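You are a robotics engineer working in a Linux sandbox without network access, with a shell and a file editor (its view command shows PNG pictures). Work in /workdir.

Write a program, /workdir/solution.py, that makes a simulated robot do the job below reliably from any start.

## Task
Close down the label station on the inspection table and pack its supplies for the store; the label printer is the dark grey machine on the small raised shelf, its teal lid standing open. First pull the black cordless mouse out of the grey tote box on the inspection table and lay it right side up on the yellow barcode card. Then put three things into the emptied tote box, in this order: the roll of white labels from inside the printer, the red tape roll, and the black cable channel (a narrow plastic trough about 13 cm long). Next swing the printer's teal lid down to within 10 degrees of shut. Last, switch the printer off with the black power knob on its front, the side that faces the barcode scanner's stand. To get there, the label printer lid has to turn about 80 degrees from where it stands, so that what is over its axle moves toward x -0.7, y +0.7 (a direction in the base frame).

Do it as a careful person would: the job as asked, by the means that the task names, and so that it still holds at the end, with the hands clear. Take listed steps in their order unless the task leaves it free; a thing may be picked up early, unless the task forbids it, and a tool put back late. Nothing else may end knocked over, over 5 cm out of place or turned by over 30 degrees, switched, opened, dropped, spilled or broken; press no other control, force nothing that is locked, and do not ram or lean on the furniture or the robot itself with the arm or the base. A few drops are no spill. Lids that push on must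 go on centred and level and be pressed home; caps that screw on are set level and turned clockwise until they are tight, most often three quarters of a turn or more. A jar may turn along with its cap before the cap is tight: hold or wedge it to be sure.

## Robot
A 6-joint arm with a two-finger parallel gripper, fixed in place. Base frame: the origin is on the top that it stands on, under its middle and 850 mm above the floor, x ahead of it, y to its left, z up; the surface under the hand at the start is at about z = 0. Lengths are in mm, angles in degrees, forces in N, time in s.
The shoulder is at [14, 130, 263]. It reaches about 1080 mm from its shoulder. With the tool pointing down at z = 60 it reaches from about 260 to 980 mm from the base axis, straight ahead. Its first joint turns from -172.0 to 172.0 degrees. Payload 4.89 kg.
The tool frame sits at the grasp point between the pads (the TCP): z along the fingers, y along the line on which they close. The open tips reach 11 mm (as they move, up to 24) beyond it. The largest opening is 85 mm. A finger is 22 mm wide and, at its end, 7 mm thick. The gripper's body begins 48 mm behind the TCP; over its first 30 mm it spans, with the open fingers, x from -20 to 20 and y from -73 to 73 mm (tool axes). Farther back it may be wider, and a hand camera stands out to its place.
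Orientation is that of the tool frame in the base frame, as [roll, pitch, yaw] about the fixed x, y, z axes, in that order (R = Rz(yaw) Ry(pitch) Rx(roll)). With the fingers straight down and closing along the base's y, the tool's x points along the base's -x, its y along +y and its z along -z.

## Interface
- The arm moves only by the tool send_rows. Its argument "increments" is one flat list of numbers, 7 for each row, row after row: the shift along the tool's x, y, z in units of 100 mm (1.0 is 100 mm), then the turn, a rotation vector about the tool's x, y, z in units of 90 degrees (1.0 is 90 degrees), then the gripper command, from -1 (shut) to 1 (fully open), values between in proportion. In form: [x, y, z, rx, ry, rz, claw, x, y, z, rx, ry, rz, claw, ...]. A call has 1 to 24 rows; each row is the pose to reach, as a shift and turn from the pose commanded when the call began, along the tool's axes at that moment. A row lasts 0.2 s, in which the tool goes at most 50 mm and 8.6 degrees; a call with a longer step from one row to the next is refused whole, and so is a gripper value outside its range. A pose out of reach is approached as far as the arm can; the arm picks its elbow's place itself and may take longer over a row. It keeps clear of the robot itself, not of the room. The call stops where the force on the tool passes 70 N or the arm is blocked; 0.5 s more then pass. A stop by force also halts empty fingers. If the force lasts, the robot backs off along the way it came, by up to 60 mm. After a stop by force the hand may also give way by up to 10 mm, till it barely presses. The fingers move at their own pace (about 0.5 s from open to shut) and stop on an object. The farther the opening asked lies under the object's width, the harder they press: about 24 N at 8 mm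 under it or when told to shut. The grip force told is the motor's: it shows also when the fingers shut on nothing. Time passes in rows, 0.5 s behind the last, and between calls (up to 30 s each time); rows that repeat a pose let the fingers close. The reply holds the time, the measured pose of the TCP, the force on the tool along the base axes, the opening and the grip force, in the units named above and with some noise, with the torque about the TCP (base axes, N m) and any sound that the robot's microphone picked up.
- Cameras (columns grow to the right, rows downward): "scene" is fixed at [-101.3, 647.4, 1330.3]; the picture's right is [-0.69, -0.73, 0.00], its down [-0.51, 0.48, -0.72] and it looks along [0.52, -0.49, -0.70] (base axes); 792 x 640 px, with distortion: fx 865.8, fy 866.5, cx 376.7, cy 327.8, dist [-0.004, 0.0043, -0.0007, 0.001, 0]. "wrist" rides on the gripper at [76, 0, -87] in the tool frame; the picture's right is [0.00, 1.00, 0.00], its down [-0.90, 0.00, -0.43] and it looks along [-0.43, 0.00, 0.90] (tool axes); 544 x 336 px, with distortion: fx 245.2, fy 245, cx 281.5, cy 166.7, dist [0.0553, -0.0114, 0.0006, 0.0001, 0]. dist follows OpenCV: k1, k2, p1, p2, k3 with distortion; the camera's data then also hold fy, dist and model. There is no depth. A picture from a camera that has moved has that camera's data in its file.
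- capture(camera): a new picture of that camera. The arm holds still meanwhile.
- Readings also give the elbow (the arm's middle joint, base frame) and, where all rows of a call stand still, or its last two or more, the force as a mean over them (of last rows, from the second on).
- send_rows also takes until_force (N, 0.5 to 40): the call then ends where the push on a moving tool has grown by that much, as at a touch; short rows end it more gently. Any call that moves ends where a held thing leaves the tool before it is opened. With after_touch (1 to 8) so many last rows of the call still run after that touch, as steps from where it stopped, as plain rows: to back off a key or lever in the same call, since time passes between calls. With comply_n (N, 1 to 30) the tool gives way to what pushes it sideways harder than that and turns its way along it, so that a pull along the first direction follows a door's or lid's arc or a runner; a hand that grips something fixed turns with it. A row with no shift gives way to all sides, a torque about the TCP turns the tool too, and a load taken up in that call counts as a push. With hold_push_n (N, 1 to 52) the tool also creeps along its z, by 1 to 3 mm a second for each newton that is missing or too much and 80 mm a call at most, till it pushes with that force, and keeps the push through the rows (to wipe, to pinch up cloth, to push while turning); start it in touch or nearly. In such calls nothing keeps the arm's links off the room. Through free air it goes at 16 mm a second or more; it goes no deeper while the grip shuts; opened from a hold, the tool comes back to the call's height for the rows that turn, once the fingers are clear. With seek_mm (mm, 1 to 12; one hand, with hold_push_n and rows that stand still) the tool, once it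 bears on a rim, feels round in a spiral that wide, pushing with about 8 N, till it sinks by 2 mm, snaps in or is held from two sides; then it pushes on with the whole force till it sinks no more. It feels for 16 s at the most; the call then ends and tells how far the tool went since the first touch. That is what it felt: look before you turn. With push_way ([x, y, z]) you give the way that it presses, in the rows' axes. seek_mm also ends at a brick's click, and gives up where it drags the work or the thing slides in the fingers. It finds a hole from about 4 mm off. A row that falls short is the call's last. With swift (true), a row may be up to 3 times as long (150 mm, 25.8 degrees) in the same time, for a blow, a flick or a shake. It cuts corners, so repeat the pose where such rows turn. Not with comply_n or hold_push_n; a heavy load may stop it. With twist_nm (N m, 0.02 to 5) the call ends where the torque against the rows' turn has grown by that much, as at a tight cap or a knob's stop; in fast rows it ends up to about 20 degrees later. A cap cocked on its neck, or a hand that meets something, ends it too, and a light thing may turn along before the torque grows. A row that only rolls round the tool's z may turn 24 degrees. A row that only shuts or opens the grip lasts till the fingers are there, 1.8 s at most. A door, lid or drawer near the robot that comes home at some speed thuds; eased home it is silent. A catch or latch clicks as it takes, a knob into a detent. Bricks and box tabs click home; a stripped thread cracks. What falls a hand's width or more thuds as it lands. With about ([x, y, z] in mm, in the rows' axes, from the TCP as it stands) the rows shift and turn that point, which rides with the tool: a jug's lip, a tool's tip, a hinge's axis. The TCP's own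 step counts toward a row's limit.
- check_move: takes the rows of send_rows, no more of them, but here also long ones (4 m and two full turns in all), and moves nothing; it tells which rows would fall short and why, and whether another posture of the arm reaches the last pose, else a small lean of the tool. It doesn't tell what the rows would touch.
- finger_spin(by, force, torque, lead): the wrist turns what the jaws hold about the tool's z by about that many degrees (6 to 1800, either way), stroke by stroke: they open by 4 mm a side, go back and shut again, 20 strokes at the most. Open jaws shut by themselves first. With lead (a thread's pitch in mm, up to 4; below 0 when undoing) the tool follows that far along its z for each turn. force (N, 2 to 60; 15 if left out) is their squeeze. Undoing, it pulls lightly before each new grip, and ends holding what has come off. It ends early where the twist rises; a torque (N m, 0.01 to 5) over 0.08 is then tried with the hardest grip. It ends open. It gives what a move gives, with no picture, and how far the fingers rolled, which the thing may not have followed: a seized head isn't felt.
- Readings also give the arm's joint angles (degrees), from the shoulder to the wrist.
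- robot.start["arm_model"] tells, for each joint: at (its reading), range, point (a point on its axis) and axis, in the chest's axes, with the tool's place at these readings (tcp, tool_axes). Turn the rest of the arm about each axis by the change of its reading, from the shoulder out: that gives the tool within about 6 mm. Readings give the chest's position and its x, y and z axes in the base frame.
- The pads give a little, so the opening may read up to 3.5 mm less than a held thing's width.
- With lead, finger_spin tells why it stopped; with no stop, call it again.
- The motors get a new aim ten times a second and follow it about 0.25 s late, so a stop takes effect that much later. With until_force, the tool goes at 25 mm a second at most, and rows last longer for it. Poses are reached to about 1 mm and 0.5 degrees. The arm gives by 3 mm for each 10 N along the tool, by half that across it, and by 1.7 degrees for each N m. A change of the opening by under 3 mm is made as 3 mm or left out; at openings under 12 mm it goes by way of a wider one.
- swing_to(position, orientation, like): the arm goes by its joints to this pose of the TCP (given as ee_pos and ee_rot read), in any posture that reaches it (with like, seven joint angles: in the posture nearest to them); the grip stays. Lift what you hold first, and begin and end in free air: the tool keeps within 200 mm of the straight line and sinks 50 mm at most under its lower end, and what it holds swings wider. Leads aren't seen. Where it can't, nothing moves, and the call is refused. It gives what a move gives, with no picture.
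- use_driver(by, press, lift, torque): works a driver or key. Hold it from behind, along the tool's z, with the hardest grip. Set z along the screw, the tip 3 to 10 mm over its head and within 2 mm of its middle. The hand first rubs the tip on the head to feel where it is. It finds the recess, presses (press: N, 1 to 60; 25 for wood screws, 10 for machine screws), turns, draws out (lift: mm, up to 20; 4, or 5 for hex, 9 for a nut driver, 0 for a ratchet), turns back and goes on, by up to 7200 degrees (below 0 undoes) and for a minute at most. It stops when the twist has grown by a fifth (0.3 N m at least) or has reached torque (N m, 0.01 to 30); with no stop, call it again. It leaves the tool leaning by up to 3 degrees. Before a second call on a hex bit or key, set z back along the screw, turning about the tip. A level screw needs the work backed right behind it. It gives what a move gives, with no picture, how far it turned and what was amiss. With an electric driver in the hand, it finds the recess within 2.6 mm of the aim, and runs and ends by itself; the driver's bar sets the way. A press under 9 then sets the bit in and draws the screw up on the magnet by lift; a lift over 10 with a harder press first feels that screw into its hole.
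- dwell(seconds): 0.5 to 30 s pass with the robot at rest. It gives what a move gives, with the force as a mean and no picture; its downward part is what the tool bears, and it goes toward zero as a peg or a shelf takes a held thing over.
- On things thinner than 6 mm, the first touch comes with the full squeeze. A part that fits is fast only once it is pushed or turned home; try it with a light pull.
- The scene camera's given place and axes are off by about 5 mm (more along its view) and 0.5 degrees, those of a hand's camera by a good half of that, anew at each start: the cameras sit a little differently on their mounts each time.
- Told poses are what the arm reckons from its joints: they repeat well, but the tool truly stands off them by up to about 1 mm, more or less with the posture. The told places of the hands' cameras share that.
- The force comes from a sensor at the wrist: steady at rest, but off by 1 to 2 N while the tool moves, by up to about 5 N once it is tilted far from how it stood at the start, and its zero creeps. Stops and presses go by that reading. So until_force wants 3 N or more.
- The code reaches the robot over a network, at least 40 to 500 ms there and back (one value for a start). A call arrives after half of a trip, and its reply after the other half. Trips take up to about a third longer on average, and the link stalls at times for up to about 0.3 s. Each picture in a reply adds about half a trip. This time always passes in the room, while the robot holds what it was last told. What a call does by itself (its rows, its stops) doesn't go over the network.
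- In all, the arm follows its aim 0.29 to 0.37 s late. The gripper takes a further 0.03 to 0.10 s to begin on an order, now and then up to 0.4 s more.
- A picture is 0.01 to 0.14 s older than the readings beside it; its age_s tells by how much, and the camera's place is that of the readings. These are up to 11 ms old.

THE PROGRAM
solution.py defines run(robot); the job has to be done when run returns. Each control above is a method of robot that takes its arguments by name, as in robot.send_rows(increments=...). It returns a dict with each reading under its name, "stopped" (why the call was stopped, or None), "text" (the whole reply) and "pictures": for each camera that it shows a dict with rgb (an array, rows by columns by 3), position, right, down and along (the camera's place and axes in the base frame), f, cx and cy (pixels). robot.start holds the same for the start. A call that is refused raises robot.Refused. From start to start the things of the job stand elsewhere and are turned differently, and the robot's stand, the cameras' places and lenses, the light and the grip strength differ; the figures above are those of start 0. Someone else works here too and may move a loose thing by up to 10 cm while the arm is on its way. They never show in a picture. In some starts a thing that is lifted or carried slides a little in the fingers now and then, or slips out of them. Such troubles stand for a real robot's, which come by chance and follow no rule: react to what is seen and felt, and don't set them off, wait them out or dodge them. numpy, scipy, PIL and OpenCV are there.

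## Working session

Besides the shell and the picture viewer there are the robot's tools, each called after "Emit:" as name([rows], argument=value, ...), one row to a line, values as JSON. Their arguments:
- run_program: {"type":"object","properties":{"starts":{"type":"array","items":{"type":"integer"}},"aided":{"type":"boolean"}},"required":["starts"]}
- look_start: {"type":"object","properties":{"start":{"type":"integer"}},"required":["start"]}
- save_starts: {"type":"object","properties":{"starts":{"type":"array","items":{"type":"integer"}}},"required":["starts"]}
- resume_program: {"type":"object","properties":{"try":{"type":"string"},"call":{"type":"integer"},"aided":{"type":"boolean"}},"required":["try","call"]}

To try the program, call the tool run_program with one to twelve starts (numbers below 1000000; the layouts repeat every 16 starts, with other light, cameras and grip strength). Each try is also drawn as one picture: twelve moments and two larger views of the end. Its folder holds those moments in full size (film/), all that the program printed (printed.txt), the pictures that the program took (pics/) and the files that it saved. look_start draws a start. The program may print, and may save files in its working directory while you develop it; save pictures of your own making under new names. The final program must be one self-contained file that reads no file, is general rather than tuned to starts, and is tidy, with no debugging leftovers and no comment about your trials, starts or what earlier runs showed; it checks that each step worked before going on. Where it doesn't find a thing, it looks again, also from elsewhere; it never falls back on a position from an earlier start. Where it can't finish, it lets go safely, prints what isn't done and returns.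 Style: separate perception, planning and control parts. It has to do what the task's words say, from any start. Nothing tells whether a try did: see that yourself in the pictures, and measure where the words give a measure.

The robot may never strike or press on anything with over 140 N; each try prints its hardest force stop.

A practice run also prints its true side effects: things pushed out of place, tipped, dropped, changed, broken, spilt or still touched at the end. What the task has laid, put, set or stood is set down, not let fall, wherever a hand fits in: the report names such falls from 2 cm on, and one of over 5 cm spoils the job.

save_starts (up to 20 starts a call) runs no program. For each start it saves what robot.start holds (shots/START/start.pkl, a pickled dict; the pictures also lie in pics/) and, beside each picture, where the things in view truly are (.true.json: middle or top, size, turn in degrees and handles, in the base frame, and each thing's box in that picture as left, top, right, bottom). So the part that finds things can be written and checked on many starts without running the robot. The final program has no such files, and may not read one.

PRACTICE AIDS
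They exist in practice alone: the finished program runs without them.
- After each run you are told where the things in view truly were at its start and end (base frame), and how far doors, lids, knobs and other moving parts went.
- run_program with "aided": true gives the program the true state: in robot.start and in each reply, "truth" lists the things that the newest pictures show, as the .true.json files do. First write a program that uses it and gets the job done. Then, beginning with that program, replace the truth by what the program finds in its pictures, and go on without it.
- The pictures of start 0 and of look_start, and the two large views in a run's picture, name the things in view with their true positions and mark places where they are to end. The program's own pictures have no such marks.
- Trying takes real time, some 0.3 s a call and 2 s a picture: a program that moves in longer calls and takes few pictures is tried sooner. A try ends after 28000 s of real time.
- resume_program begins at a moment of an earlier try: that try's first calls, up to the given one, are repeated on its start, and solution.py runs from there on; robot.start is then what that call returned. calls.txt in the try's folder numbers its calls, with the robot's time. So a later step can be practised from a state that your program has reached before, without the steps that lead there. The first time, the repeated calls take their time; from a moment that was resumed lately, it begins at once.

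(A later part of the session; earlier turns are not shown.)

```bash
cd /workdir; cat parts/a_geom.py parts/c_kin.py
```

```text
from collections import namedtuple
from itertools import islice

import cv2
import numpy as np
from scipy import ndimage, spatial
from scipy.spatial.transform import Rotation

# ======================================================================================
# Geometry (lengths in mm, angles in degrees, poses as 4 x 4 matrices in the base frame)
# ======================================================================================

EX, EY, EZ = np.eye(3)


def unit(v):
    v = np.asarray(v, float)
    return v / np.linalg.norm(v, axis=-1, keepdims=True)


def turn(axis, degrees):
    return Rotation.from_rotvec(unit(axis) * np.radians(degrees)).as_matrix()


def pose(position, rotation=np.eye(3)):
    t = np.eye(4)
    t[:3, :3], t[:3, 3] = rotation, position
    return t


def upright(position, yaw):
    return pose(position, turn(EZ, yaw))


def yaw_of(t):
    return np.degrees(np.arctan2(t[1, 0], t[0, 0]))


def place(t, points):
    return np.asarray(points, float) @ t[:3, :3].T + t[:3, 3]


def inverse(t):
    return pose(-t[:3, :3].T @ t[:3, 3], t[:3, :3].T)


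def shifted(t, offset):
    return pose(t[:3, 3] + offset, t[:3, :3])


def backed(t, distance):
    """The tool pose drawn back along its own fingers."""
    return shifted(t, -distance * t[:3, 2])


def swung(point, axis, degrees):
    """The motion that turns things about a line."""
    r = turn(axis, degrees)
    return pose(point - r @ point, r)


def tool_pose(position, pointing, closing):
    z = unit(pointing)
    y = unit(closing - z * np.dot(closing, z))
    return pose(position, np.column_stack([np.cross(y, z), y, z]))


def separation(a, b):
    """Distance and angle between two poses."""
    cosine = (np.trace(a[:3, :3].T @ b[:3, :3]) - 1) / 2
    return np.linalg.norm(a[:3, 3] - b[:3, 3]), np.degrees(np.arccos(np.clip(cosine, -1, 1)))


def partway(a, b, share):
    vector = Rotation.from_matrix(a[:3, :3].T @ b[:3, :3]).as_rotvec()
    return pose(a[:3, 3] + share * (b[:3, 3] - a[:3, 3]), a[:3, :3] @ Rotation.from_rotvec(share * vector).as_matrix())


def line(a, b, step=20.0, step_turn=5.0):
    """Poses on the straight way from a (left out) to b."""
    distance, angle = separation(a, b)
    n = max(1, int(np.ceil(max(distance / step, angle / step_turn))))
    return [partway(a, b, k / n) for k in range(1, n + 1)]


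def polyline(poses, step=20.0, step_turn=5.0):
    return [t for a, b in zip(poses, poses[1:]) for t in line(a, b, step, step_turn)]


def wrap(angle, period=360.0):
    return (angle + period / 2) % period - period / 2


# ======================================================================================
# Planning: the arm's kinematics and shape, the room, and free paths
# ======================================================================================

class Kinematics:
    """Closed-form model of the six-joint arm, measured from the robot's own description."""

    def __init__(self, start):
        model = start["arm_model"]
        joints = [0, 1, 3, 4, 5, 6]
        chest = np.array(start["chest position"])
        points = np.array(model["point"])[joints] + chest
        self.limits = np.array(model["range"])[joints] + [4, -4]
        self.limits[2, 0], self.limits[4] = 14, (18, 143)
        self.origin = points[0]
        self.upper_side = np.linalg.norm(points[1] - points[0])
        side = (points[1] - points[0]) / self.upper_side
        self.fore_side, self.wrist_side = (points[[2, 4]] - points[0]) @ side
        flat = points - np.outer((points - points[0]) @ side, side)
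        self.upper, self.fore = np.linalg.norm(np.diff(flat[1:4], axis=0), axis=1)
        along, tcp = -np.array(model["axis"][5]), np.array(model["tcp"]) + chest
        self.offset = (tcp - points[4]) @ along
        self.hand = np.linalg.norm(tcp - points[4] - self.offset * along)

    def links(self, q):
        """For rows of joint angles: side axis, elbow, wrist, wrist axis, tool rotation and TCP."""
        q = np.radians(np.atleast_2d(q)).T[..., None]
        out = np.cos(q[0]) * EX + np.sin(q[0]) * EY
        side = np.cross(EZ, out)
        elbow = self.origin + self.upper * (np.sin(q[1]) * out + np.cos(q[1]) * EZ)
        wrist = elbow + self.fore * (np.sin(q[1] + q[2]) * out + np.cos(q[1] + q[2]) * EZ)
        pitch = q[1] + q[2] - q[3]
        axis = np.cos(pitch) * out - np.sin(pitch) * EZ
        z = -np.sin(q[4]) * (np.sin(pitch) * out + np.cos(pitch) * EZ) + np.cos(q[4]) * side
        x = -np.cos(q[5]) * axis - np.sin(q[5]) * np.cross(z, axis)
        tcp = wrist + self.wrist_side * side + self.offset * axis + self.hand * z
        return side, elbow, wrist, axis, np.stack([x, np.cross(z, x), z], axis=-1), tcp

    def forward(self, q):
        *_, rotations, tcps = self.links(q)
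        return [pose(p, r) for p, r in zip(tcps, rotations)]

    def solve(self, poses):
        """Joint angles for poses; a row of NaN where one is out of reach or the wrist is near its dead point."""
        t = np.asarray(poses).reshape(-1, 4, 4)
        x, z = t[:, :3, 0], t[:, :3, 2]
        centre = t[:, :3, 3] - self.hand * z - self.origin
        with np.errstate(invalid="ignore", divide="ignore"):
            q1 = np.arctan2(centre[:, 1], centre[:, 0]) - np.arcsin(self.wrist_side / np.hypot(*centre[:, :2].T))
            out = np.outer(np.cos(q1), EX) + np.outer(np.sin(q1), EY)
            q5 = np.arccos(np.sum(z * np.cross(EZ, out), axis=1))
            pitch = np.arctan2(-np.sum(z * out, axis=1), -z[:, 2])
            axis = np.cos(pitch)[:, None] * out - np.outer(np.sin(pitch), EZ)
            q6 = np.arctan2(-np.sum(x * np.cross(z, axis), axis=1), -np.sum(x * axis, axis=1))
            wrist = centre - self.offset * axis
            r, h = np.sum(wrist * out, axis=1), wrist[:, 2]
            q3 = np.arccos((r * r + h * h - self.upper ** 2 - self.fore ** 2) / (2 * self.upper * self.fore))
            q2 = np.arctan2(r, h) - np.arctan2(self.fore * np.sin(q3), self.upper + self.fore * np.cos(q3))
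        q = np.degrees(np.column_stack([q1, q2, q3, q2 + q3 - pitch, q5, q6]))
        q[~self.allowed(q)] = np.nan
        return q

    def allowed(self, q):
        return np.all((q >= self.limits[:, 0]) & (q <= self.limits[:, 1]), axis=1)

    def arm_balls(self, q):
        """Centres (postures x balls x 3) and radii of balls that cover the arm's links."""
        side, elbow, wrist, axis, rotation, tcp = self.links(q)
        balls = [(self.origin + s * (elbow - self.origin) + self.upper_side * side, 52)
                 for s in np.linspace(0.15, 0.9, 7)]
        balls += [(elbow + s * side, 68) for s in (10, 70, 130, 160)]
        balls += [(elbow + s * (wrist - elbow) + self.fore_side * side, 62) for s in np.linspace(0.15, 0.9, 8)]
        balls += [(wrist + s * side, radius) for s, radius in ((-20, 44), (5, 66), (30, 44), (60, 44), (90, 44))]
        balls += [(wrist + self.wrist_side * side + s * axis, 45) for s in (-22, 5, 35, 65)]
        balls += [(tcp - s * rotation[:, :, 2], 43) for s in (268, 245, 220, 195, 172)]
        return np.stack([b[0] for b in balls], axis=1), np.array([b[1] for b in balls], float)


def tip_reach(gap):
    """How far the finger tips stand beyond the TCP at an opening."""
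    return 11 + 13 * np.sqrt(max(0.0, 1 - gap / 85))


def body_balls(gap):
    """Balls (x, y, z, radius in the tool frame) that cover the gripper and its camera, up to the fingers."""
    balls = [(0, 0, -150, 41), (0, 0, -128, 41), (0, 0, -108, 40), (0, 0, -78, 27), (55, 0, -113, 11), (83, 0, -97, 21)]
    balls += [(-46, y, z, 13) for y in (-10, 10) for z in (-112, -97, -83)]
    half, tip = gap / 2, tip_reach(gap)
    for s in (-1, 1):
        balls += [(0, s * (half + 18), tip - 46, 15), (0, s * (0.7 * half + 31), tip - 66, 16),
                  (0, s * (0.35 * half + 46), -76, 17), (0, s * (0.5 * half + 8), -56, 21)]
    return np.array(balls, float)


def finger_balls(gap):
    half, tip = gap / 2, tip_reach(gap)
    return np.array([(x, s * (half + 3.5), tip - 4, 4.5) for s in (-1, 1) for x in (-7, 0, 7)]
                    + [(x, s * (half + 7), tip - back, 7.5) for s in (-1, 1) for x in (-4, 4) for back in (13, 23, 33)])


def moved_balls(t, balls):
    return np.c_[place(t, balls[:, :3]), balls[:, 3]]


def block(frame, low, high, rounding=0.0):
    """An obstacle: the pose of a box's middle, its half sizes and the radius of its edges."""
    low, high = np.array(low, float), np.array(high, float)
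    return frame @ pose((low + high) / 2), (high - low) / 2 - rounding, rounding


def block_distance(points, obstacle):
    frame, half, rounding = obstacle
    d = np.abs((points - frame[:3, 3]) @ frame[:3, :3]) - half
    return np.linalg.norm(np.maximum(d, 0), axis=-1) + np.minimum(d.max(axis=-1), 0) - rounding


ROBOT_MAST = block(np.eye(4), (-150, -215, 0), (-25, -105, 960))
ROBOT_STAND = block(np.eye(4), (-160, -212, 0), (155, 137, 105))
ROBOT_TRUNK = block(np.eye(4), (-30, -90, 0), (155, 95, 360))


class Planner:
    """Finds postures and paths that keep the arm, the hand and its load clear of a list of blocks."""

    TRAVEL_CLEARANCE = 22.0
    TRAVEL_FLOOR, LANDING_FLOOR = 60.0, 20.0
    NO_POSTURE = -1000.0

    def __init__(self, kinematics, blocks, gap, load=np.zeros((0, 4))):
        self.kin, self.blocks = kinematics, blocks
        self.tips = np.vstack([finger_balls(gap), load])
        self.hand = np.vstack([body_balls(gap), self.tips])

    def clearance(self, q, landing=False):
        """For rows of joint angles: the least distance to anything. Fingers that are landing may near the table."""
        q = np.atleast_2d(q)
        valid = self.kin.allowed(q)
        result = np.full(len(q), self.NO_POSTURE)
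        if not valid.any():
            return result
        *_, rotation, tcp = self.kin.links(q[valid])
        arm, arm_radii = self.kin.arm_balls(q[valid])
        centres = np.concatenate([arm, tcp[:, None] + self.hand[:, :3] @ rotation.transpose(0, 2, 1)], axis=1)
        radii = np.r_[arm_radii, self.hand[:, 3]]
        heights = centres[..., 2] - radii
        least = (heights[:, :-len(self.tips)] - self.LANDING_FLOOR if landing else heights - self.TRAVEL_FLOOR).min(axis=1)
        for obstacle, first in [(b, 0) for b in self.blocks] + [(ROBOT_MAST, 0), (ROBOT_STAND, 7), (ROBOT_TRUNK, 17)]:
            least = np.minimum(least, (block_distance(centres[:, first:], obstacle) - radii[first:]).min(axis=1))
        for links, first, allowance in ((slice(0, 7), 19, 0), (slice(11, 19), 36, 25)):
            apart = np.linalg.norm(centres[:, links, None] - centres[:, None, first:], axis=3)
            least = np.minimum(least, (apart - radii[links, None] - radii[first:]).min(axis=(1, 2)) + allowance)
        result[valid] = least
        return result

    def path_clearance(self, poses, landing=False):
        """The least clearance along consecutive tool poses."""
        q = self.kin.solve(poses)
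        if np.isnan(q).any() or (len(q) > 1 and np.abs(np.diff(q, axis=0)).max() > 45):
            return self.NO_POSTURE
        return self.clearance(q, landing).min()

    @staticmethod
    def between(a, b, step=1.5):
        n = int(np.abs((b - a) * [1, 1, 0.8, 0.5, 0.5, 0.3]).max() / step) + 2
        return np.linspace(a, b, n)

    def route(self, start, goal):
        """Joint angles along a free way from start to goal, or None."""
        ends = np.array([start, goal])
        slack = np.minimum(self.clearance(ends) - 1, self.TRAVEL_CLEARANCE)
        if slack[1] < -5:
            return None

        def free(a, b):
            q = self.between(a, b)
            away = np.abs((q[:, None] - ends) * [1, 1, 0.8, 0.5, 0.5, 0.3]).max(axis=2)
            needed = np.minimum(slack + 1.5 * np.maximum(away - 3, 0), self.TRAVEL_CLEARANCE).min(axis=1)
            return np.all(self.clearance(q) >= needed)

        corners = self._corners(start, goal, free)
        if corners is None:
            return None
        return np.concatenate([self.between(a, b, 0.5)[1:] for a, b in zip(corners, corners[1:])])

    def _corners(self, start, goal, free):
        if free(start, goal):
            return [start, goal]
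        a, b = self.kin.forward([start, goal])
        for back, rise in ((0, 60), (60, 30), (0, 130), (120, 60), (0, 220)):
            qa, qb = self.kin.solve([shifted(backed(t, back), rise * EZ) for t in (a, b)])
            for way in ([start, qa, goal], [start, qb, goal], [start, qa, qb, goal]):
                if not np.isnan(way).any() and all(free(p, q) for p, q in zip(way, way[1:])):
                    return way
        way = self._search(start, goal, free)
        if way is not None:
            for _ in range(3):
                way = self._shortened([q for p, r in zip(way, way[1:]) for q in (p, (p + r) / 2)] + [goal], free)
        return way

    def _search(self, start, goal, free):
        """Two random trees grow toward each other in joint space."""
        random = np.random.default_rng(0)
        trees = [([start], [-1]), ([goal], [-1])]
        spread = np.array([30, 35, 35, 45, 35, 45])
        low = np.maximum(np.minimum(start, goal) - spread, self.kin.limits[:, 0])
        high = np.minimum(np.maximum(start, goal) + spread, self.kin.limits[:, 1])

        def extend(tree, target, stride):
            nearest = int(np.argmin(np.linalg.norm(np.array(tree[0]) - target, axis=1)))
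            step = target - tree[0][nearest]
            new = tree[0][nearest] + step * min(1, stride / max(np.linalg.norm(step), 1e-6))
            if not free(tree[0][nearest], new):
                return False
            tree[0].append(new)
            tree[1].append(nearest)
            return True

        def branch(tree):
            nodes, k = [], len(tree[0]) - 1
            while k >= 0:
                nodes.append(tree[0][k])
                k = tree[1][k]
            return nodes

        for k in range(2500):
            this, other = trees[k % 2], trees[1 - k % 2]
            if extend(this, random.uniform(low, high), random.uniform(8, 35)):
                if extend(other, this[0][-1], np.inf):
                    return branch(trees[0])[::-1] + branch(trees[1])[1:]
        return None

    @staticmethod
    def _shortened(way, free):
        short, k = [way[0]], 0
        while k < len(way) - 1:
            k = next((j for j in range(len(way) - 1, k + 1, -1) if free(way[k], way[j])), k + 1)
            short.append(way[k])
        return short


def joint_distance(q, reference):
    return np.nan_to_num(np.abs(q - reference) @ [1, 1, 1, 0.5, 0.5, 0.4])
```

```bash
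cd /workdir; cat parts/d_plan.py
```

```text
# ======================================================================================
# Planning: the station's shape, views, grips, and the moves at the printer
# ======================================================================================

def station_blocks(printer):
    """The fixed furniture, in the frame of the printer that is part of it."""
    monitor = [((-205, 47, 502), (-181, 600, 818)), ((-185, 120, 540), (-145, 460, 770))]
    gantry = [((-153, 162, 0), (-107, 208, 1300)), ((-153, -1500, 897), (-107, 208, 1300))]
    shelf = [((-227, -177, 179), (84, 167, 201)), ((-145, -160, 155), (65, 167, 180))]
    machine = [((-151, -138, 200), (79, 138, 286)), ((-151, -138, 280), (-79, 138, 381), 12),
               ((-165, -106, 299), (-150, -74, 331)), ((-50, 37, 280), (50, 44, 325)), ((-50, -44, 280), (50, -37, 325))]
    parts_bin = [((-30, -30, 0), (195, 150, 130))]
    clamp = [((-262, -525, 0), (-216, -478, 23)), ((-272, -521, 0), (-206, -492, 5)),
             ((-259, -474, 0), (-221, -455, 60)), ((-225, -474, 0), (-200, -455, 36))]
    scanner = [block(printer @ upright((-452, 50, 0), -125), (-70, -42, 105), (64, 42, 278)),
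               block(printer, (-485, 10, 0), (-375, 120, 20))]
    return [block(printer, *box) for box in monitor + gantry + shelf + machine + parts_bin + clamp] + scanner


def lid_blocks(printer, angle, handle=True):
    boxes = [((-6, -141, -5), (154, 141, 3)), ((147, -141, -107), (154, 141, 3)),
             ((-3, -141, -107), (154, -133, 3)), ((-3, 133, -107), (154, 141, 3))]
    return [block(printer @ lid_frame(angle), *box) for box in boxes + [((150, -54, -29), (199, 54, -14))] * handle]


def tote_blocks(tote):
    walls = [((-151, -101, 0), (151, -88, 100)), ((-151, 88, 0), (151, 101, 100)),
             ((-151, -101, 0), (-138, 101, 100)), ((138, -101, 0), (151, 101, 100))]
    return [block(tote, *wall) for wall in walls]


TOTE_FLOOR, TOTE_INSIDE = 4.0, np.array([138.0, 88.0])
TABLE_MIDDLE, TABLE_HALF = np.array([-90.0, -400.0, 0.0]), np.array([540.0, 580.0])
SURVEY_SPOTS = [(150, -230, 0), (-60, -500, 0), (-20, -220, 0), (290, -130, 0), (220, -480, 0), (-260, -600, 0),
                (0, -760, 0), (-330, -90, 0), (-480, -280, 0), (-90, -60, 0), (280, -760, 0)]
PANEL_EYES = [((-400, -230, 450), 50), ((-340, -30, 390), 20), ((-290, -220, 320), 20), ((-320, -80, 340), 20),
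              ((-380, -130, 420), 20), ((-330, -270, 400), 20)]
LID_EYES = [(-30, -410, 500), (-120, -380, 560), (40, -400, 420)]
KNOB_EYES = [(-320, -70, 290), (-330, -110, 320), (-300, -40, 310)]
EYE_SHIFTS = [(0, 0, 0), (0, -30, 0), (0, 0, 30), (-30, 0, 0), (-25, -50, 40)]
NO_CLUTTER = np.zeros((0, 3))

# A thing that is handled: its size, its width between the fingers, the places along it where it can be taken, how
# high over its foot the finger tips then are, and how far it stands out beyond the edges of its look.
Thing = namedtuple("Thing", "name look size width offsets tip_height margin", defaults=(None,) * 5)
MOUSE = Thing("mouse", MOUSE_FLAT, (110, 60, 34), 60, (0, -12, 12), 4, 1.5)
ROLL = Thing("label roll", ROLL_LYING, (77, 60, 77), 60, (0,), None, 3)
TAPE = Thing("red tape roll", TAPE_FLAT, (68, 68, 19), 68, (0,), 3, 1)
CHANNEL = Thing("cable channel", CHANNEL_FLAT, (130, 39, 24), 26, (-21, 21), 3, 6)
TOTE = Thing("tote box", TOTE_OPEN, (300, 200, 100))
CARD = Thing("barcode card", CARD_FLAT, (100, 65, 1))

Grip = namedtuple("Grip", "tool tilt cost")
Landing = namedtuple("Landing", "cost index tool hover")
DOWN = np.diag([-1.0, 1.0, -1.0])
HOVER = 135.0
ROLL_BEYOND_TCP = 32.0


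def thing_block(thing, where, grown=0.0):
    half = np.array(thing.size) / 2 + grown
    return block(where @ pose(thing.size[2] / 2 * EZ), -half, half, min(thing.size) / 5)


def outline_points(thing, where):
    return place(where, np.c_[rectangle(*thing.size[:2], min(thing.size[:2]) / 5), np.full(8, thing.size[2])])


def load_balls(thing, grip):
    points = thing.look.edges.thinned(48).point
    return np.c_[place(inverse(grip.tool), points), np.full(len(points), thing.margin)]


def opening_for(thing):
    return min(85, max(thing.width + 22, thing.size[1] + 10))


def release_opening(thing):
    return thing.width + 12


def grips(thing):
    """Tool poses in the thing's frame, with the fingers closing level across it."""
    found = []
    for yaw in range(0, 360, 180 if thing.look.period else 15):
        for tilt in (0, 10, -10, 20, -20, 32, -32, 45, -45, 58, -58):
            rotation = turn(EZ, yaw) @ turn(EY, tilt) @ DOWN
            z = rotation[:, 2]
            for offset in thing.offsets:
                if thing is ROLL:
                    tcp = thing.size[2] / 2 * EZ - ROLL_BEYOND_TCP * z
                else:
                    tip = offset * EX + (thing.tip_height + 11 * np.hypot(*z[:2])) * EZ + 8 * z * (1, 1, 0)
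                    tcp = tip - tip_reach(thing.width) * z
                found.append(Grip(pose(tcp, rotation), tilt, 0.12 * abs(tilt) + 0.25 * abs(offset)))
    return found


def leant(thing, grip, lean):
    """A grip tipped sideways, for the wrist to pass an obstacle. The thing rolls square to the pads as they shut."""
    pivot = grip.tool[:3, 3] + (tip_reach(thing.width) - 5) * grip.tool[:3, 2]
    rolled = swung(pivot, np.cross(grip.tool[:3, 1], EZ), lean) @ grip.tool
    return shifted(rolled, thing.width / 2 * abs(np.sin(np.radians(lean))) * EZ)


def places_on_card(card):
    """Poses for the mouse with their costs: the nearer to the card's middle and line, the better."""
    spots = [(x, y, yaw) for x in range(-28, 29, 7) for y in range(-20, 21, 5) for yaw in range(0, 360, 15)]
    poses = np.array([card @ upright((x, y, 1), yaw) for x, y, yaw in spots])
    return poses, np.array([0.02 * x * x + 0.04 * y * y + 8 * abs(np.sin(np.radians(yaw))) for x, y, yaw in spots])


def places_in_tote(tote, thing):
    """Poses on the tote's floor with their costs. The roll and the tape keep to the ends, to leave room."""
    wanted = {ROLL.name: 92, TAPE.name: -85}.get(thing.name, -5)
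    yaws = range(0, 360, 90 if thing is ROLL else 30)
    spots = [(x, y, yaw) for x in range(-102, 103, 6) for y in range(-50, 51, 10) for yaw in yaws]
    poses = np.array([tote @ upright((x, y, TOTE_FLOOR), yaw) for x, y, yaw in spots])
    return poses, np.array([0.12 * abs(x - wanted) + 0.02 * abs(y) for x, y, _ in spots])


def places_on_table(middle):
    spots = [(x, y, yaw) for x in range(-100, 101, 25) for y in range(-100, 101, 25) for yaw in range(0, 360, 45)]
    return np.array([upright(middle + (x, y, 0), yaw) for x, y, yaw in spots]), np.zeros(len(spots))


def tightness(clearance):
    return np.where(clearance < 1.5, np.inf, np.maximum(15 - clearance, 0) ** 2 / 10)


def landings(planner, tools, costs, clutter, reference):
    """Yields the tool poses that can be reached from above, about the cheapest first, each with its hover pose."""
    tips = tools[:, None, :3, 3] + planner.tips[:, :3] @ tools[:, :3, :3].transpose(0, 2, 1)
    room = np.min([(block_distance(tips, b) - planner.tips[:, 3]).min(axis=1) for b in planner.blocks], axis=0)
    q = planner.kin.solve(tools)
    costs = costs + 0.01 * joint_distance(q, reference)
    if len(clutter):
        apart = spatial.cKDTree(clutter[:, :2]).query(tips[..., :2], distance_upper_bound=30)[0] - planner.tips[:, 3]
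        costs = costs + np.clip(12 - np.where(tips[..., 2] < 28, apart, 30).min(axis=1), 0, 12) ** 2 / 8
    kept = np.flatnonzero((room > 1.5) & ~np.isnan(q[:, 0]))
    kept = kept[np.argsort(costs[kept] + tightness(room[kept]))[:900]]
    bounds = costs[kept] + tightness(planner.clearance(q[kept], landing=True))
    ready = []
    for bound, k in sorted(zip(bounds, kept))[:120]:
        ready.sort(key=lambda landing: -landing.cost)
        while ready and ready[-1].cost <= bound:
            yield ready.pop()
        if np.isinf(bound):
            break
        tool = tools[k]
        ways = [(shifted(tool, HOVER * EZ), 0.0)] * int(tool[2, 2] < -0.93) + [(backed(tool, HOVER), 1.0)]
        options = [(extra + tightness(planner.path_clearance([tool] + line(tool, hover, 8), landing=True)), hover)
                   for hover, extra in ways if planner.path_clearance([hover]) > 5]
        cost, hover = min(options, key=lambda option: option[0], default=(np.inf, None))
        if np.isfinite(cost):
            ready.append(Landing(costs[k] + cost, k, tool, hover))
    yield from sorted(ready, key=lambda landing: landing.cost)


def camera_turns(sides):
    """Turns of a camera that put what it faced above the middle of its picture, and to the given sides."""
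    return np.array([pose((0, 0, 0), turn(EZ, roll) @ turn(EY, side) @ turn(EX, -up))
                     for roll in range(0, 360, 20) for up in (4, 14, 24) for side in sides])


def eyes_over(target, distance):
    """Places to look down on a point from, each with a cost."""
    ways = [(0, 0)] + [(lean, bearing) for lean in (18, 36, 54) for bearing in range(0, 360, 45)]
    return [(target + distance * turn(EZ, bearing) @ turn(EY, lean) @ EZ, 0.2 * lean) for lean, bearing in ways]


def ranked_views(planner, hand_camera, screens, eyes, points, reference, margin, sides):
    """Tool poses from which the hand camera sees most of the points, the best first."""
    turns, tools, costs, open_rays = camera_turns(sides) @ inverse(hand_camera.pose), [], [], []
    for eye, cost in eyes:
        free = distance_to_blocks(eye, unit(points - eye), screens) > np.linalg.norm(points - eye, axis=1) - 8
        tools += list(tool_pose(eye, points.mean(axis=0) - eye, np.array([0.8, 0.6, 0.01])) @ turns)
        costs += [cost] * len(turns)
        open_rays += [free] * len(turns)
    tools = np.array(tools)
    local = (points - tools[:, None, :3, 3]) @ tools[:, :3, :3]
    seen = (hand_camera.shows(local) & np.array(open_rays)).mean(axis=1)
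    border = np.abs(2 * hand_camera.project(local) / hand_camera.size - 1).max(axis=(1, 2))
    q = planner.kin.solve(tools)
    clearance = planner.clearance(q)
    costs = (np.array(costs) + 60 * (1 - seen) + 6 * np.minimum(border, 1) + 0.03 * joint_distance(q, reference)
             + 0.3 * np.maximum(margin + 15 - clearance, 0))
    return [tools[k] for k in np.argsort(costs) if clearance[k] >= margin and seen[k] > 0.3]


# Stations of the tool in the printer's frame: x, y, z, then its lean sideways, its pitch from straight down, its yaw.
WAY_TO_WINDOW = np.array([(-200, -90, 480, 40, 60, 0), (-85, -20, 470, 40, 52, 0), (-58, 0, 409, 4, 62, 0)], float)


def station_poses(printer, stations):
    flat = np.reshape(stations, (-1, 6))
    poses = np.tile(np.eye(4), (len(flat), 1, 1))
    poses[:, :3, :3] = Rotation.from_euler("xyz", flat[:, 3:] * (1, -1, 1) + (180, 0, 0), degrees=True).as_matrix()
    poses[:, :3, 3] = flat[:, :3]
    return (printer @ poses).reshape(np.shape(stations)[:-1] + (4, 4))


def way_to_roll(kinematics, blocks, printer, roll):
    """Tool poses from the window between the printer's head and its lid to a grip on the roll, or None.

    Two stations and the grip's angles are varied at random, round after round, toward the widest clearance.
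    """
    local, window = inverse(printer) @ roll, WAY_TO_WINDOW[-1]
    axis, yaw = local[:3, 3] + ROLL.size[2] / 2 * EZ, wrap(yaw_of(local), 180)
    blocks = [b for b in blocks if block_distance(place(printer, window[:3]), b) < 260]
    hand = Planner(kinematics, blocks, opening_for(ROLL))
    rims = Edges.prism(circle(38), -29, 29, 1, 16).moved(shifted(ON_SIDE, ROLL_BEYOND_TCP * EZ)).point

    def ways(choices):
        angles = choices[:, 12:] + (0, 0, yaw)
        pointing = station_poses(np.eye(4), np.c_[0 * angles, angles])[:, :3, 2]
        grip = np.c_[axis - ROLL_BEYOND_TCP * pointing, angles]
        corners = [window + 0 * grip, (window + grip) / 2 + choices[:, :6], grip + choices[:, 6:12], grip]
        stations = [a + s * (b - a) for a, b in zip(corners, corners[1:]) for s in np.arange(1, 6) / 5]
        return station_poses(printer, np.stack(stations, axis=1))

    def clearances(poses):
        points = poses[..., None, :3, 3] + rims @ np.swapaxes(poses[..., :3, :3], -1, -2)
        return (hand.clearance(kinematics.solve(poses)).reshape(poses.shape[:-2]),
                np.min([block_distance(points, b).min(axis=-1) for b in blocks], axis=0))

    usual = np.array([7, 0, -2, 0, 3, 0, -3, 0, 12, 0, 6, 0, 0, 30, 0], float)
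    scale = np.array([8, 8, 8, 4, 6, 4, 6, 4, 5, 3, 5, 3, 3, 8, 3], float)
    mean, spread, random = usual, scale, np.random.default_rng(0)
    for _ in range(14):
        choices = mean + spread * random.standard_normal((60, 15))
        free, free_load = clearances(ways(choices))
        costs = (np.logaddexp.reduce(-np.c_[free, free_load + 6] / 2.5, axis=1)
                 + np.square((choices - usual) / scale) @ np.r_[[0.01] * 12, 0.1, 0.01, 0.1])
        best = choices[np.argsort(costs)[:10]]
        mean, spread = best.mean(axis=0), 0.6 * spread + 0.4 * best.std(axis=0)
    way = ways(mean[None])[0]
    free, free_load = clearances(way)
    return list(way) if free.min() > 0 and free_load.min() > -4 else None


LID_HANDLE = np.array([191.5, 0, -21.4])
LID_PULLED = 25


def handle_grip(printer, angle, lean):
    """The tool with its fingers on either side of the lid's handle bar."""
    pointing = turn(EY, -np.interp(angle, (25, 40, 60, 85), (60, 52, 42, 32))) @ -EZ
    square = tool_pose(place(lid_frame(angle), LID_HANDLE), pointing, np.cross(EY, pointing))
    return printer @ backed(square @ pose((0, 0, 0), turn(EY, -lean)), 10)


def lid_push(printer, angle, yaw):
    """The shut finger tips on top of the lid."""
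    touch = place(lid_frame(angle), (125, 70, 0))
    return printer @ backed(tool_pose(touch, (0.3, 0.15, -1), turn(EZ, yaw) @ EY), tip_reach(0))


def knob_grip(printer, angle, tilt):
    """The fingers on the knob's blade, tilted in the blade's plane so that the hand passes over the shelf."""
    blade = knob_pointer(angle)
    pointing = np.cos(np.radians(tilt)) * EX - np.sin(np.radians(tilt)) * blade
    upper_corner = 23.5 * pointing + 11 * np.cross(pointing, np.cross(blade, EX))
    return printer @ tool_pose(KNOB + 2 * blade - upper_corner, pointing, np.cross(blade, EX))
```

```bash
cd /workdir; cat parts/e_arm.py; sed -n 1,260p parts/f_task.py
```

```text
# ======================================================================================
# Control: rows, travel, the fingers and the cameras
# ======================================================================================

class Failure(Exception):
    """A step can't be finished."""


class NoRoom(Failure):
    """A thing can't be taken where it is believed to be."""


class Slipped(Exception):
    """The held thing has left the fingers."""


class Arm:
    """Sends tool poses to the robot, takes its pictures and keeps its last reading."""

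    ROWS_PER_CALL = 24
    LONGEST_ROW = (45.0, 8.0)

    def __init__(self, robot):
        self.robot, self.reading = robot, robot.start
        self.kin = Kinematics(robot.start)
        self.opening = float(min(self.gap, 85))
        self.lens = robot.start["pictures"]["wrist"]
        self.told_mount = inverse(self.tool) @ Camera.told_pose(self.lens)
        self.mount_error = np.eye(4)

    @property
    def tool(self):
        return pose(self.reading["ee_pos"], Rotation.from_euler("xyz", self.reading["ee_rot"], degrees=True).as_matrix())

    @property
    def joints(self):
        return np.delete(self.reading["joint angles"], 2)

    @property
    def gap(self):
        return self.reading["finger_gap"]

    def _send(self, poses, **guards):
        here, rows = inverse(self.tool), []
        for step in (here @ t for t in poses):
            twist = Rotation.from_matrix(step[:3, :3]).as_rotvec(degrees=True)
            rows += [*step[:3, 3] / 100, *twist / 90, self.opening / 42.5 - 1]
        self.reading = self.robot.send_rows(increments=[float(value) for value in rows], **guards)
        return not self.reading["stopped"]

    def follow(self, poses, step=25.0, step_turn=5.0, **guards):
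        """Moves through the poses in rows of at most step and step_turn; False if the robot stopped on the way."""
        rows = polyline([self.tool, *poses], step, step_turn) + [poses[-1]]
        while rows:
            rows = line(self.tool, rows[0], *self.LONGEST_ROW) + rows[1:]
            if not self._send(rows[:self.ROWS_PER_CALL], **guards):
                return False
            rows = rows[self.ROWS_PER_CALL:]
        return True

    def follow_joints(self, route, pace):
        """Moves along closely spaced joint angles, at a share of the longest rows."""
        step, step_turn = pace * np.array(self.LONGEST_ROW)
        poses, kept = self.kin.forward(route), [self.tool]
        for this, following in zip(poses, poses[1:]):
            distance, angle = separation(kept[-1], following)
            if distance > step or angle > step_turn:
                kept.append(this)
        return self.follow(kept[1:] + [poses[-1]] * 2, *self.LONGEST_ROW)

    def set_opening(self, opening):
        if opening != self.opening:
            self.opening = float(opening)
            self._send([self.tool] * 3)

    def hand_camera(self):
        """The hand's camera in the tool's frame."""
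        return Camera(self.lens, self.told_mount @ self.mount_error, self._hand_balls())

    def picture(self, camera, data=None):
        data = data or self.robot.capture(camera=camera)["pictures"][camera]
        balls = moved_balls(self.tool, self._hand_balls())
        if camera == "wrist":
            return Picture(data, Camera.told_pose(data) @ self.mount_error, balls)
        centres, radii = self.kin.arm_balls(self.joints)
        return Picture(data, Camera.told_pose(data), np.vstack([balls, np.c_[centres[0], radii]]))

    def _hand_balls(self):
        return np.vstack([body_balls(self.gap), finger_balls(self.gap)])


# ======================================================================================
# The job
# ======================================================================================

class Station:
    """What is known of the station, and the robot's ways of moving about in it and looking at it."""

    def __init__(self, robot):
        self.arm = Arm(robot)
        self.printer, self.lid = None, LID_OPEN
        self.panel_pictures = []
        self.seen, self.hints = {}, {}
        self.load = None

    # ---- what is in the way

    def blocks(self, without=None):
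        blocks = station_blocks(self.printer) + lid_blocks(self.printer, self.lid)
        if TOTE.name in self.seen and without is not TOTE:
            blocks += tote_blocks(self.seen[TOTE.name])
        return blocks + [thing_block(thing, self.seen[thing.name]) for thing in (MOUSE, ROLL, TAPE, CHANNEL)
                         if thing.name in self.seen and thing is not without]

    def load_blocks(self, tool):
        return [thing_block(self.load[0], tool @ inverse(self.load[1].tool), 6)] if self.load else []

    def screens(self, without=None):
        return self.blocks(without) + [ROBOT_MAST, ROBOT_STAND] + self.load_blocks(self.arm.tool)

    def planner(self):
        return Planner(self.arm.kin, self.blocks(), self.arm.gap, *([load_balls(*self.load)] if self.load else []))

    def in_tote(self, point):
        tote = self.seen.get(TOTE.name)
        return tote is not None and bool(np.all(np.abs(place(inverse(tote), point)[:2]) < TOTE_INSIDE))

    # ---- moving

    def check_load(self):
        if self.load and self.arm.gap < self.load[0].width / 2:
            thing, self.load = self.load[0], None
            self.hints[thing.name] = self.level_at(self.arm.tool[:3, 3] * (1, 1, 0))
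            self.arm.set_opening(release_opening(thing))
            raise Slipped(thing.name)

    def move(self, poses, *steps, **guards):
        arrived = self.arm.follow(poses, *steps, **guards)
        self.check_load()
        return arrived

    def travel(self, goal):
        """Takes the tool to a pose by a free way; False if there is none."""
        for _ in range(3):
            route = self.planner().route(self.arm.joints, self.arm.kin.solve(goal)[0])
            if route is None:
                return False
            arrived = self.arm.follow_joints(route, 0.6 if self.load else 0.9)
            self.check_load()
            if arrived:
                return True
        raise Failure("the arm keeps being stopped on its way")

    # ---- looking

    def look(self, eyes, points, without=None, margin=15, unlike=()):
        """A picture of the points from the best of the places, turned unlike the given pictures; or None."""
        camera = self.arm.hand_camera().screened(self.load_blocks(np.eye(4)))
        sides = (-32, 0, 32) if self.load else (0,)
        views = ranked_views(self.planner(), camera, self.blocks(without), eyes, points, self.arm.joints, margin, sides)
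        views.sort(key=lambda tool: any(tool[:3, 1] @ picture.pose[:3, 0] > 0.4 for picture in unlike))
        return self.arm.picture("wrist") if any(self.travel(tool) for tool in views[:6]) else None

    def look_down(self, thing, where, distance):
        return self.look(eyes_over(where[:3, 3], distance), outline_points(thing, where), thing)

    def find_printer(self):
        picture = self.arm.picture("scene", self.arm.robot.start["pictures"]["scene"])
        home = self.arm.joints
        for swing in (-25, 20, -50, None):
            printer, sureness = find_printer(picture)
            if sureness < 0.5:
                printer, sureness = find_printer(self.arm.picture("wrist"))
            if sureness >= 0.5:
                self.printer = printer
                return
            if swing is not None:
                aside = home + (swing, -10, -5, 0, 0, 0)
                self.arm.follow(self.arm.kin.forward(np.linspace(self.arm.joints, aside, 12)), until_force=15)
                picture = self.arm.picture("scene")
        raise Failure("the printer was not found")

    def measure_printer(self):
        """Fits the printer's place, and the hand camera's on its mount, to its panel seen from several sides."""
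        for eye, margin in PANEL_EYES:
            eyes = [(place(self.printer, np.add(eye, shift)), 0.05 * np.linalg.norm(shift)) for shift in EYE_SHIFTS]
            points = place(self.printer, PANEL.thinned(16).point)
            picture = self.look(eyes, points, margin=margin, unlike=self.panel_pictures[-2:])
            if picture and not self.panel_pictures:
                printer, sureness = find_printer(picture)
                self.printer = printer if sureness > 0.5 else self.printer
            if picture:
                self.refit_printer(picture)
            if len(self.panel_pictures) == 4:
                break
        if sum(support(match_edges(p, PANEL, "light", self.printer, 4)) > 0.7 for p in self.panel_pictures) < 2:
            raise Failure("the printer's panel could not be measured")

    def refit_printer(self, picture):
        self.panel_pictures.append(picture.screened([]))
        spread = (2.5, 0.3) if len(self.panel_pictures) > 1 else None
        (self.printer,), change = adjust(self.panel_pictures, [(PANEL, "light")], [self.printer], (12, 8, 5, 3, 2, 2), spread)
        self.arm.mount_error = self.arm.mount_error @ change

    def sightings(self, picture, thing, near=None, within=170):
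        """Where a picture shows a thing, all over the table or near a point, the likeliest first."""
        middle = self.printer @ pose(TABLE_MIDDLE) if near is None else upright(near * (1, 1, 0), yaw_of(self.printer))
        found = search(picture.screened(self.screens(thing)), thing.look, middle, TABLE_HALF if near is None else (within,) * 2)
        return [sighting(picture, s.look, shifted(s.pose, TOTE_FLOOR * EZ), (4, 2))
                if thing is not TOTE and self.in_tote(s.pose[:3, 3]) else s for s in found]

    def notice(self, picture, thing, near=None):
        """Notes a thing's place if the picture shows it beyond doubt, or else as a hint if it may be there."""
        found = self.sightings(picture, thing, near)
        for s in found:
            if is_sure(s, picture, 0.45 if self.load and thing is TOTE else 0.65):
                self.seen[thing.name] = self.headed_as_before(thing, s.pose)
                self.hints.pop(thing.name, None)
                return True
        for s in found[:1]:
            if s.quality > s.look.sure - 0.1 and s.share > 0.2:
                self.hints[thing.name] = s.pose
        return False

    def headed_as_before(self, thing, where):
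        """Of the poses that a thing's symmetry allows, the one nearest to its last heading."""
        before = yaw_of(self.seen.get(thing.name, self.printer))
        return upright(where[:3, 3], before + (wrap(yaw_of(where) - before, thing.look.period) if thing.look.period else 0))

    def locate(self, thing):
        """Looks for a thing where it was, where the scene camera suggests, and then all over the table."""
        looked = []
        for where in self.places_to_look(thing):
            while where is not None and all(np.linalg.norm(where[:2, 3] - spot[:2]) > 40 for spot in looked):
                looked.append(where[:3, 3])
                picture = self.look_down(thing, where, 420 if thing is TOTE else 330)
                if picture and self.notice(picture, thing):
                    self.notice_others(picture, thing)
                    return picture
                where = self.take_hint(thing)
        raise Failure(f"the {thing.name} was not found")

    def places_to_look(self, thing):
        yield self.seen.get(thing.name)
        yield self.take_hint(thing)
        for s in self.sightings(self.arm.picture("scene"), thing)[:2]:
            if s.quality > s.look.sure - 0.2 and s.share > 0.3:
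                yield s.pose
        for spot in SURVEY_SPOTS:
            yield self.printer @ pose(spot)

    def take_hint(self, thing):
        return self.hints.pop(thing.name, None)

    def notice_others(self, picture, wanted):
        for thing in (CARD, TAPE, CHANNEL):
            if thing is not wanted and thing.name not in self.seen and not (self.load and self.load[0] is thing):
                self.notice(picture, thing)

    def level_at(self, point):
        return upright(point, yaw_of(self.printer))

    def still_there(self, picture, thing):
        """False if the picture speaks against a thing being where it was seen."""
        where = self.seen[thing.name]
        s = sighting(picture.screened(self.screens(thing)), thing.look, where, (5, 3))
        distance, angle = separation(s.pose, where)
        return s.share < 0.15 or (s.quality > 0.45 and distance < 7 and angle < 5)

    def clutter(self, picture, thing):
        """What lies on the table round a thing, other than itself."""
        where = self.seen[thing.name]
        if self.in_tote(where[:3, 3]):
            return NO_CLUTTER
        points = find_clutter(picture.screened(self.screens(thing)), where[:3, 3])
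        return points[distance_to_blocks(picture.eye, unit(points - picture.eye), [thing_block(thing, where, 4)]) == np.inf]


class Handling:
    """Picks things up and sets them down."""

    ATTEMPTS = 6

    def __init__(self, station):
        self.station, self.arm = station, station.arm

    def landings_for(self, thing, grip, places, clutter):
        planner = Planner(self.arm.kin, self.station.blocks(thing), release_opening(thing), load_balls(thing, grip))
        poses, costs = places
        return landings(planner, poses @ grip.tool, costs, clutter, self.arm.joints)

    def plan_pick(self, thing, places, clutter):
        """The grip that is best both for taking the thing and for setting it down, and its landing."""
        options = [(k, grip, lean) for k, grip in enumerate(grips(thing)) for lean in (0, 4, -4, 8, -8)]
        planner = Planner(self.arm.kin, self.station.blocks(thing), opening_for(thing))
        tools = self.station.seen[thing.name] @ np.array([leant(thing, grip, lean) for _, grip, lean in options])
        costs = np.array([grip.cost + 0.025 * thing.width * abs(lean) for _, grip, lean in options])
        best, least, later = None, np.inf, {}
        for landing in landings(planner, tools, costs, clutter, self.arm.joints):
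            if landing.cost + min(later.values(), default=0) > least + 3:
                break
            number, grip, _ = options[landing.index]
            kind = number if thing.look.period else grip.tilt
            if kind not in later:
                later[kind] = next((option.cost for option in self.landings_for(thing, grip, places, NO_CLUTTER)), 500.0)
            if landing.cost + later[kind] < least:
                best, least = (grip, landing), landing.cost + later[kind]
        if best is None:
            raise NoRoom("the hand has no room to take it")
        return best

    def pick(self, thing, places):
        """Takes a thing from where it rests; False if it was not there or the grip missed."""
        station = self.station
        self.arm.set_opening(opening_for(thing))
        grip, landing = self.plan_pick(thing, places, NO_CLUTTER)
        for _ in range(4):
            if not station.travel(landing.hover):
                raise NoRoom("there is no free way to it")
            picture = self.arm.picture("wrist")
            moved_tote = not station.still_there(picture, TOTE)
            if moved_tote:
                station.locate(TOTE)
            if moved_tote or not station.notice(picture, thing, station.seen[thing.name][:3, 3]):
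                return False
            grip, landing = self.plan_pick(thing, places, station.clutter(picture, thing))
            distance, angle = separation(self.arm.tool, landing.hover)
            if distance < 15 and angle < 8:
                break
        if not station.travel(landing.hover):
            return False
        if station.move([landing.tool], 6, until_force=8) and self.close_on(thing, grip):
            station.move([shifted(landing.tool, 4 * EZ), partway(landing.tool, landing.hover, 0.25)], 5)
            station.move([landing.hover], 15)
            return True
        self.arm.set_opening(opening_for(thing))
        station.move([landing.hover], 10)
        return False

    def close_on(self, thing, grip):
        self.arm.set_opening(0)
        if not thing.width - 7 < self.arm.gap < thing.size[1] + 6:
            return False
        self.station.load = thing, grip
        self.station.seen.pop(thing.name, None)
        return True

    def take_roll_from_printer(self):
        """Reaches in for the roll and comes out again, with it if the grip held; False if the roll is not in there."""
        station = self.station
        self.arm.set_opening(opening_for(ROLL))
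```

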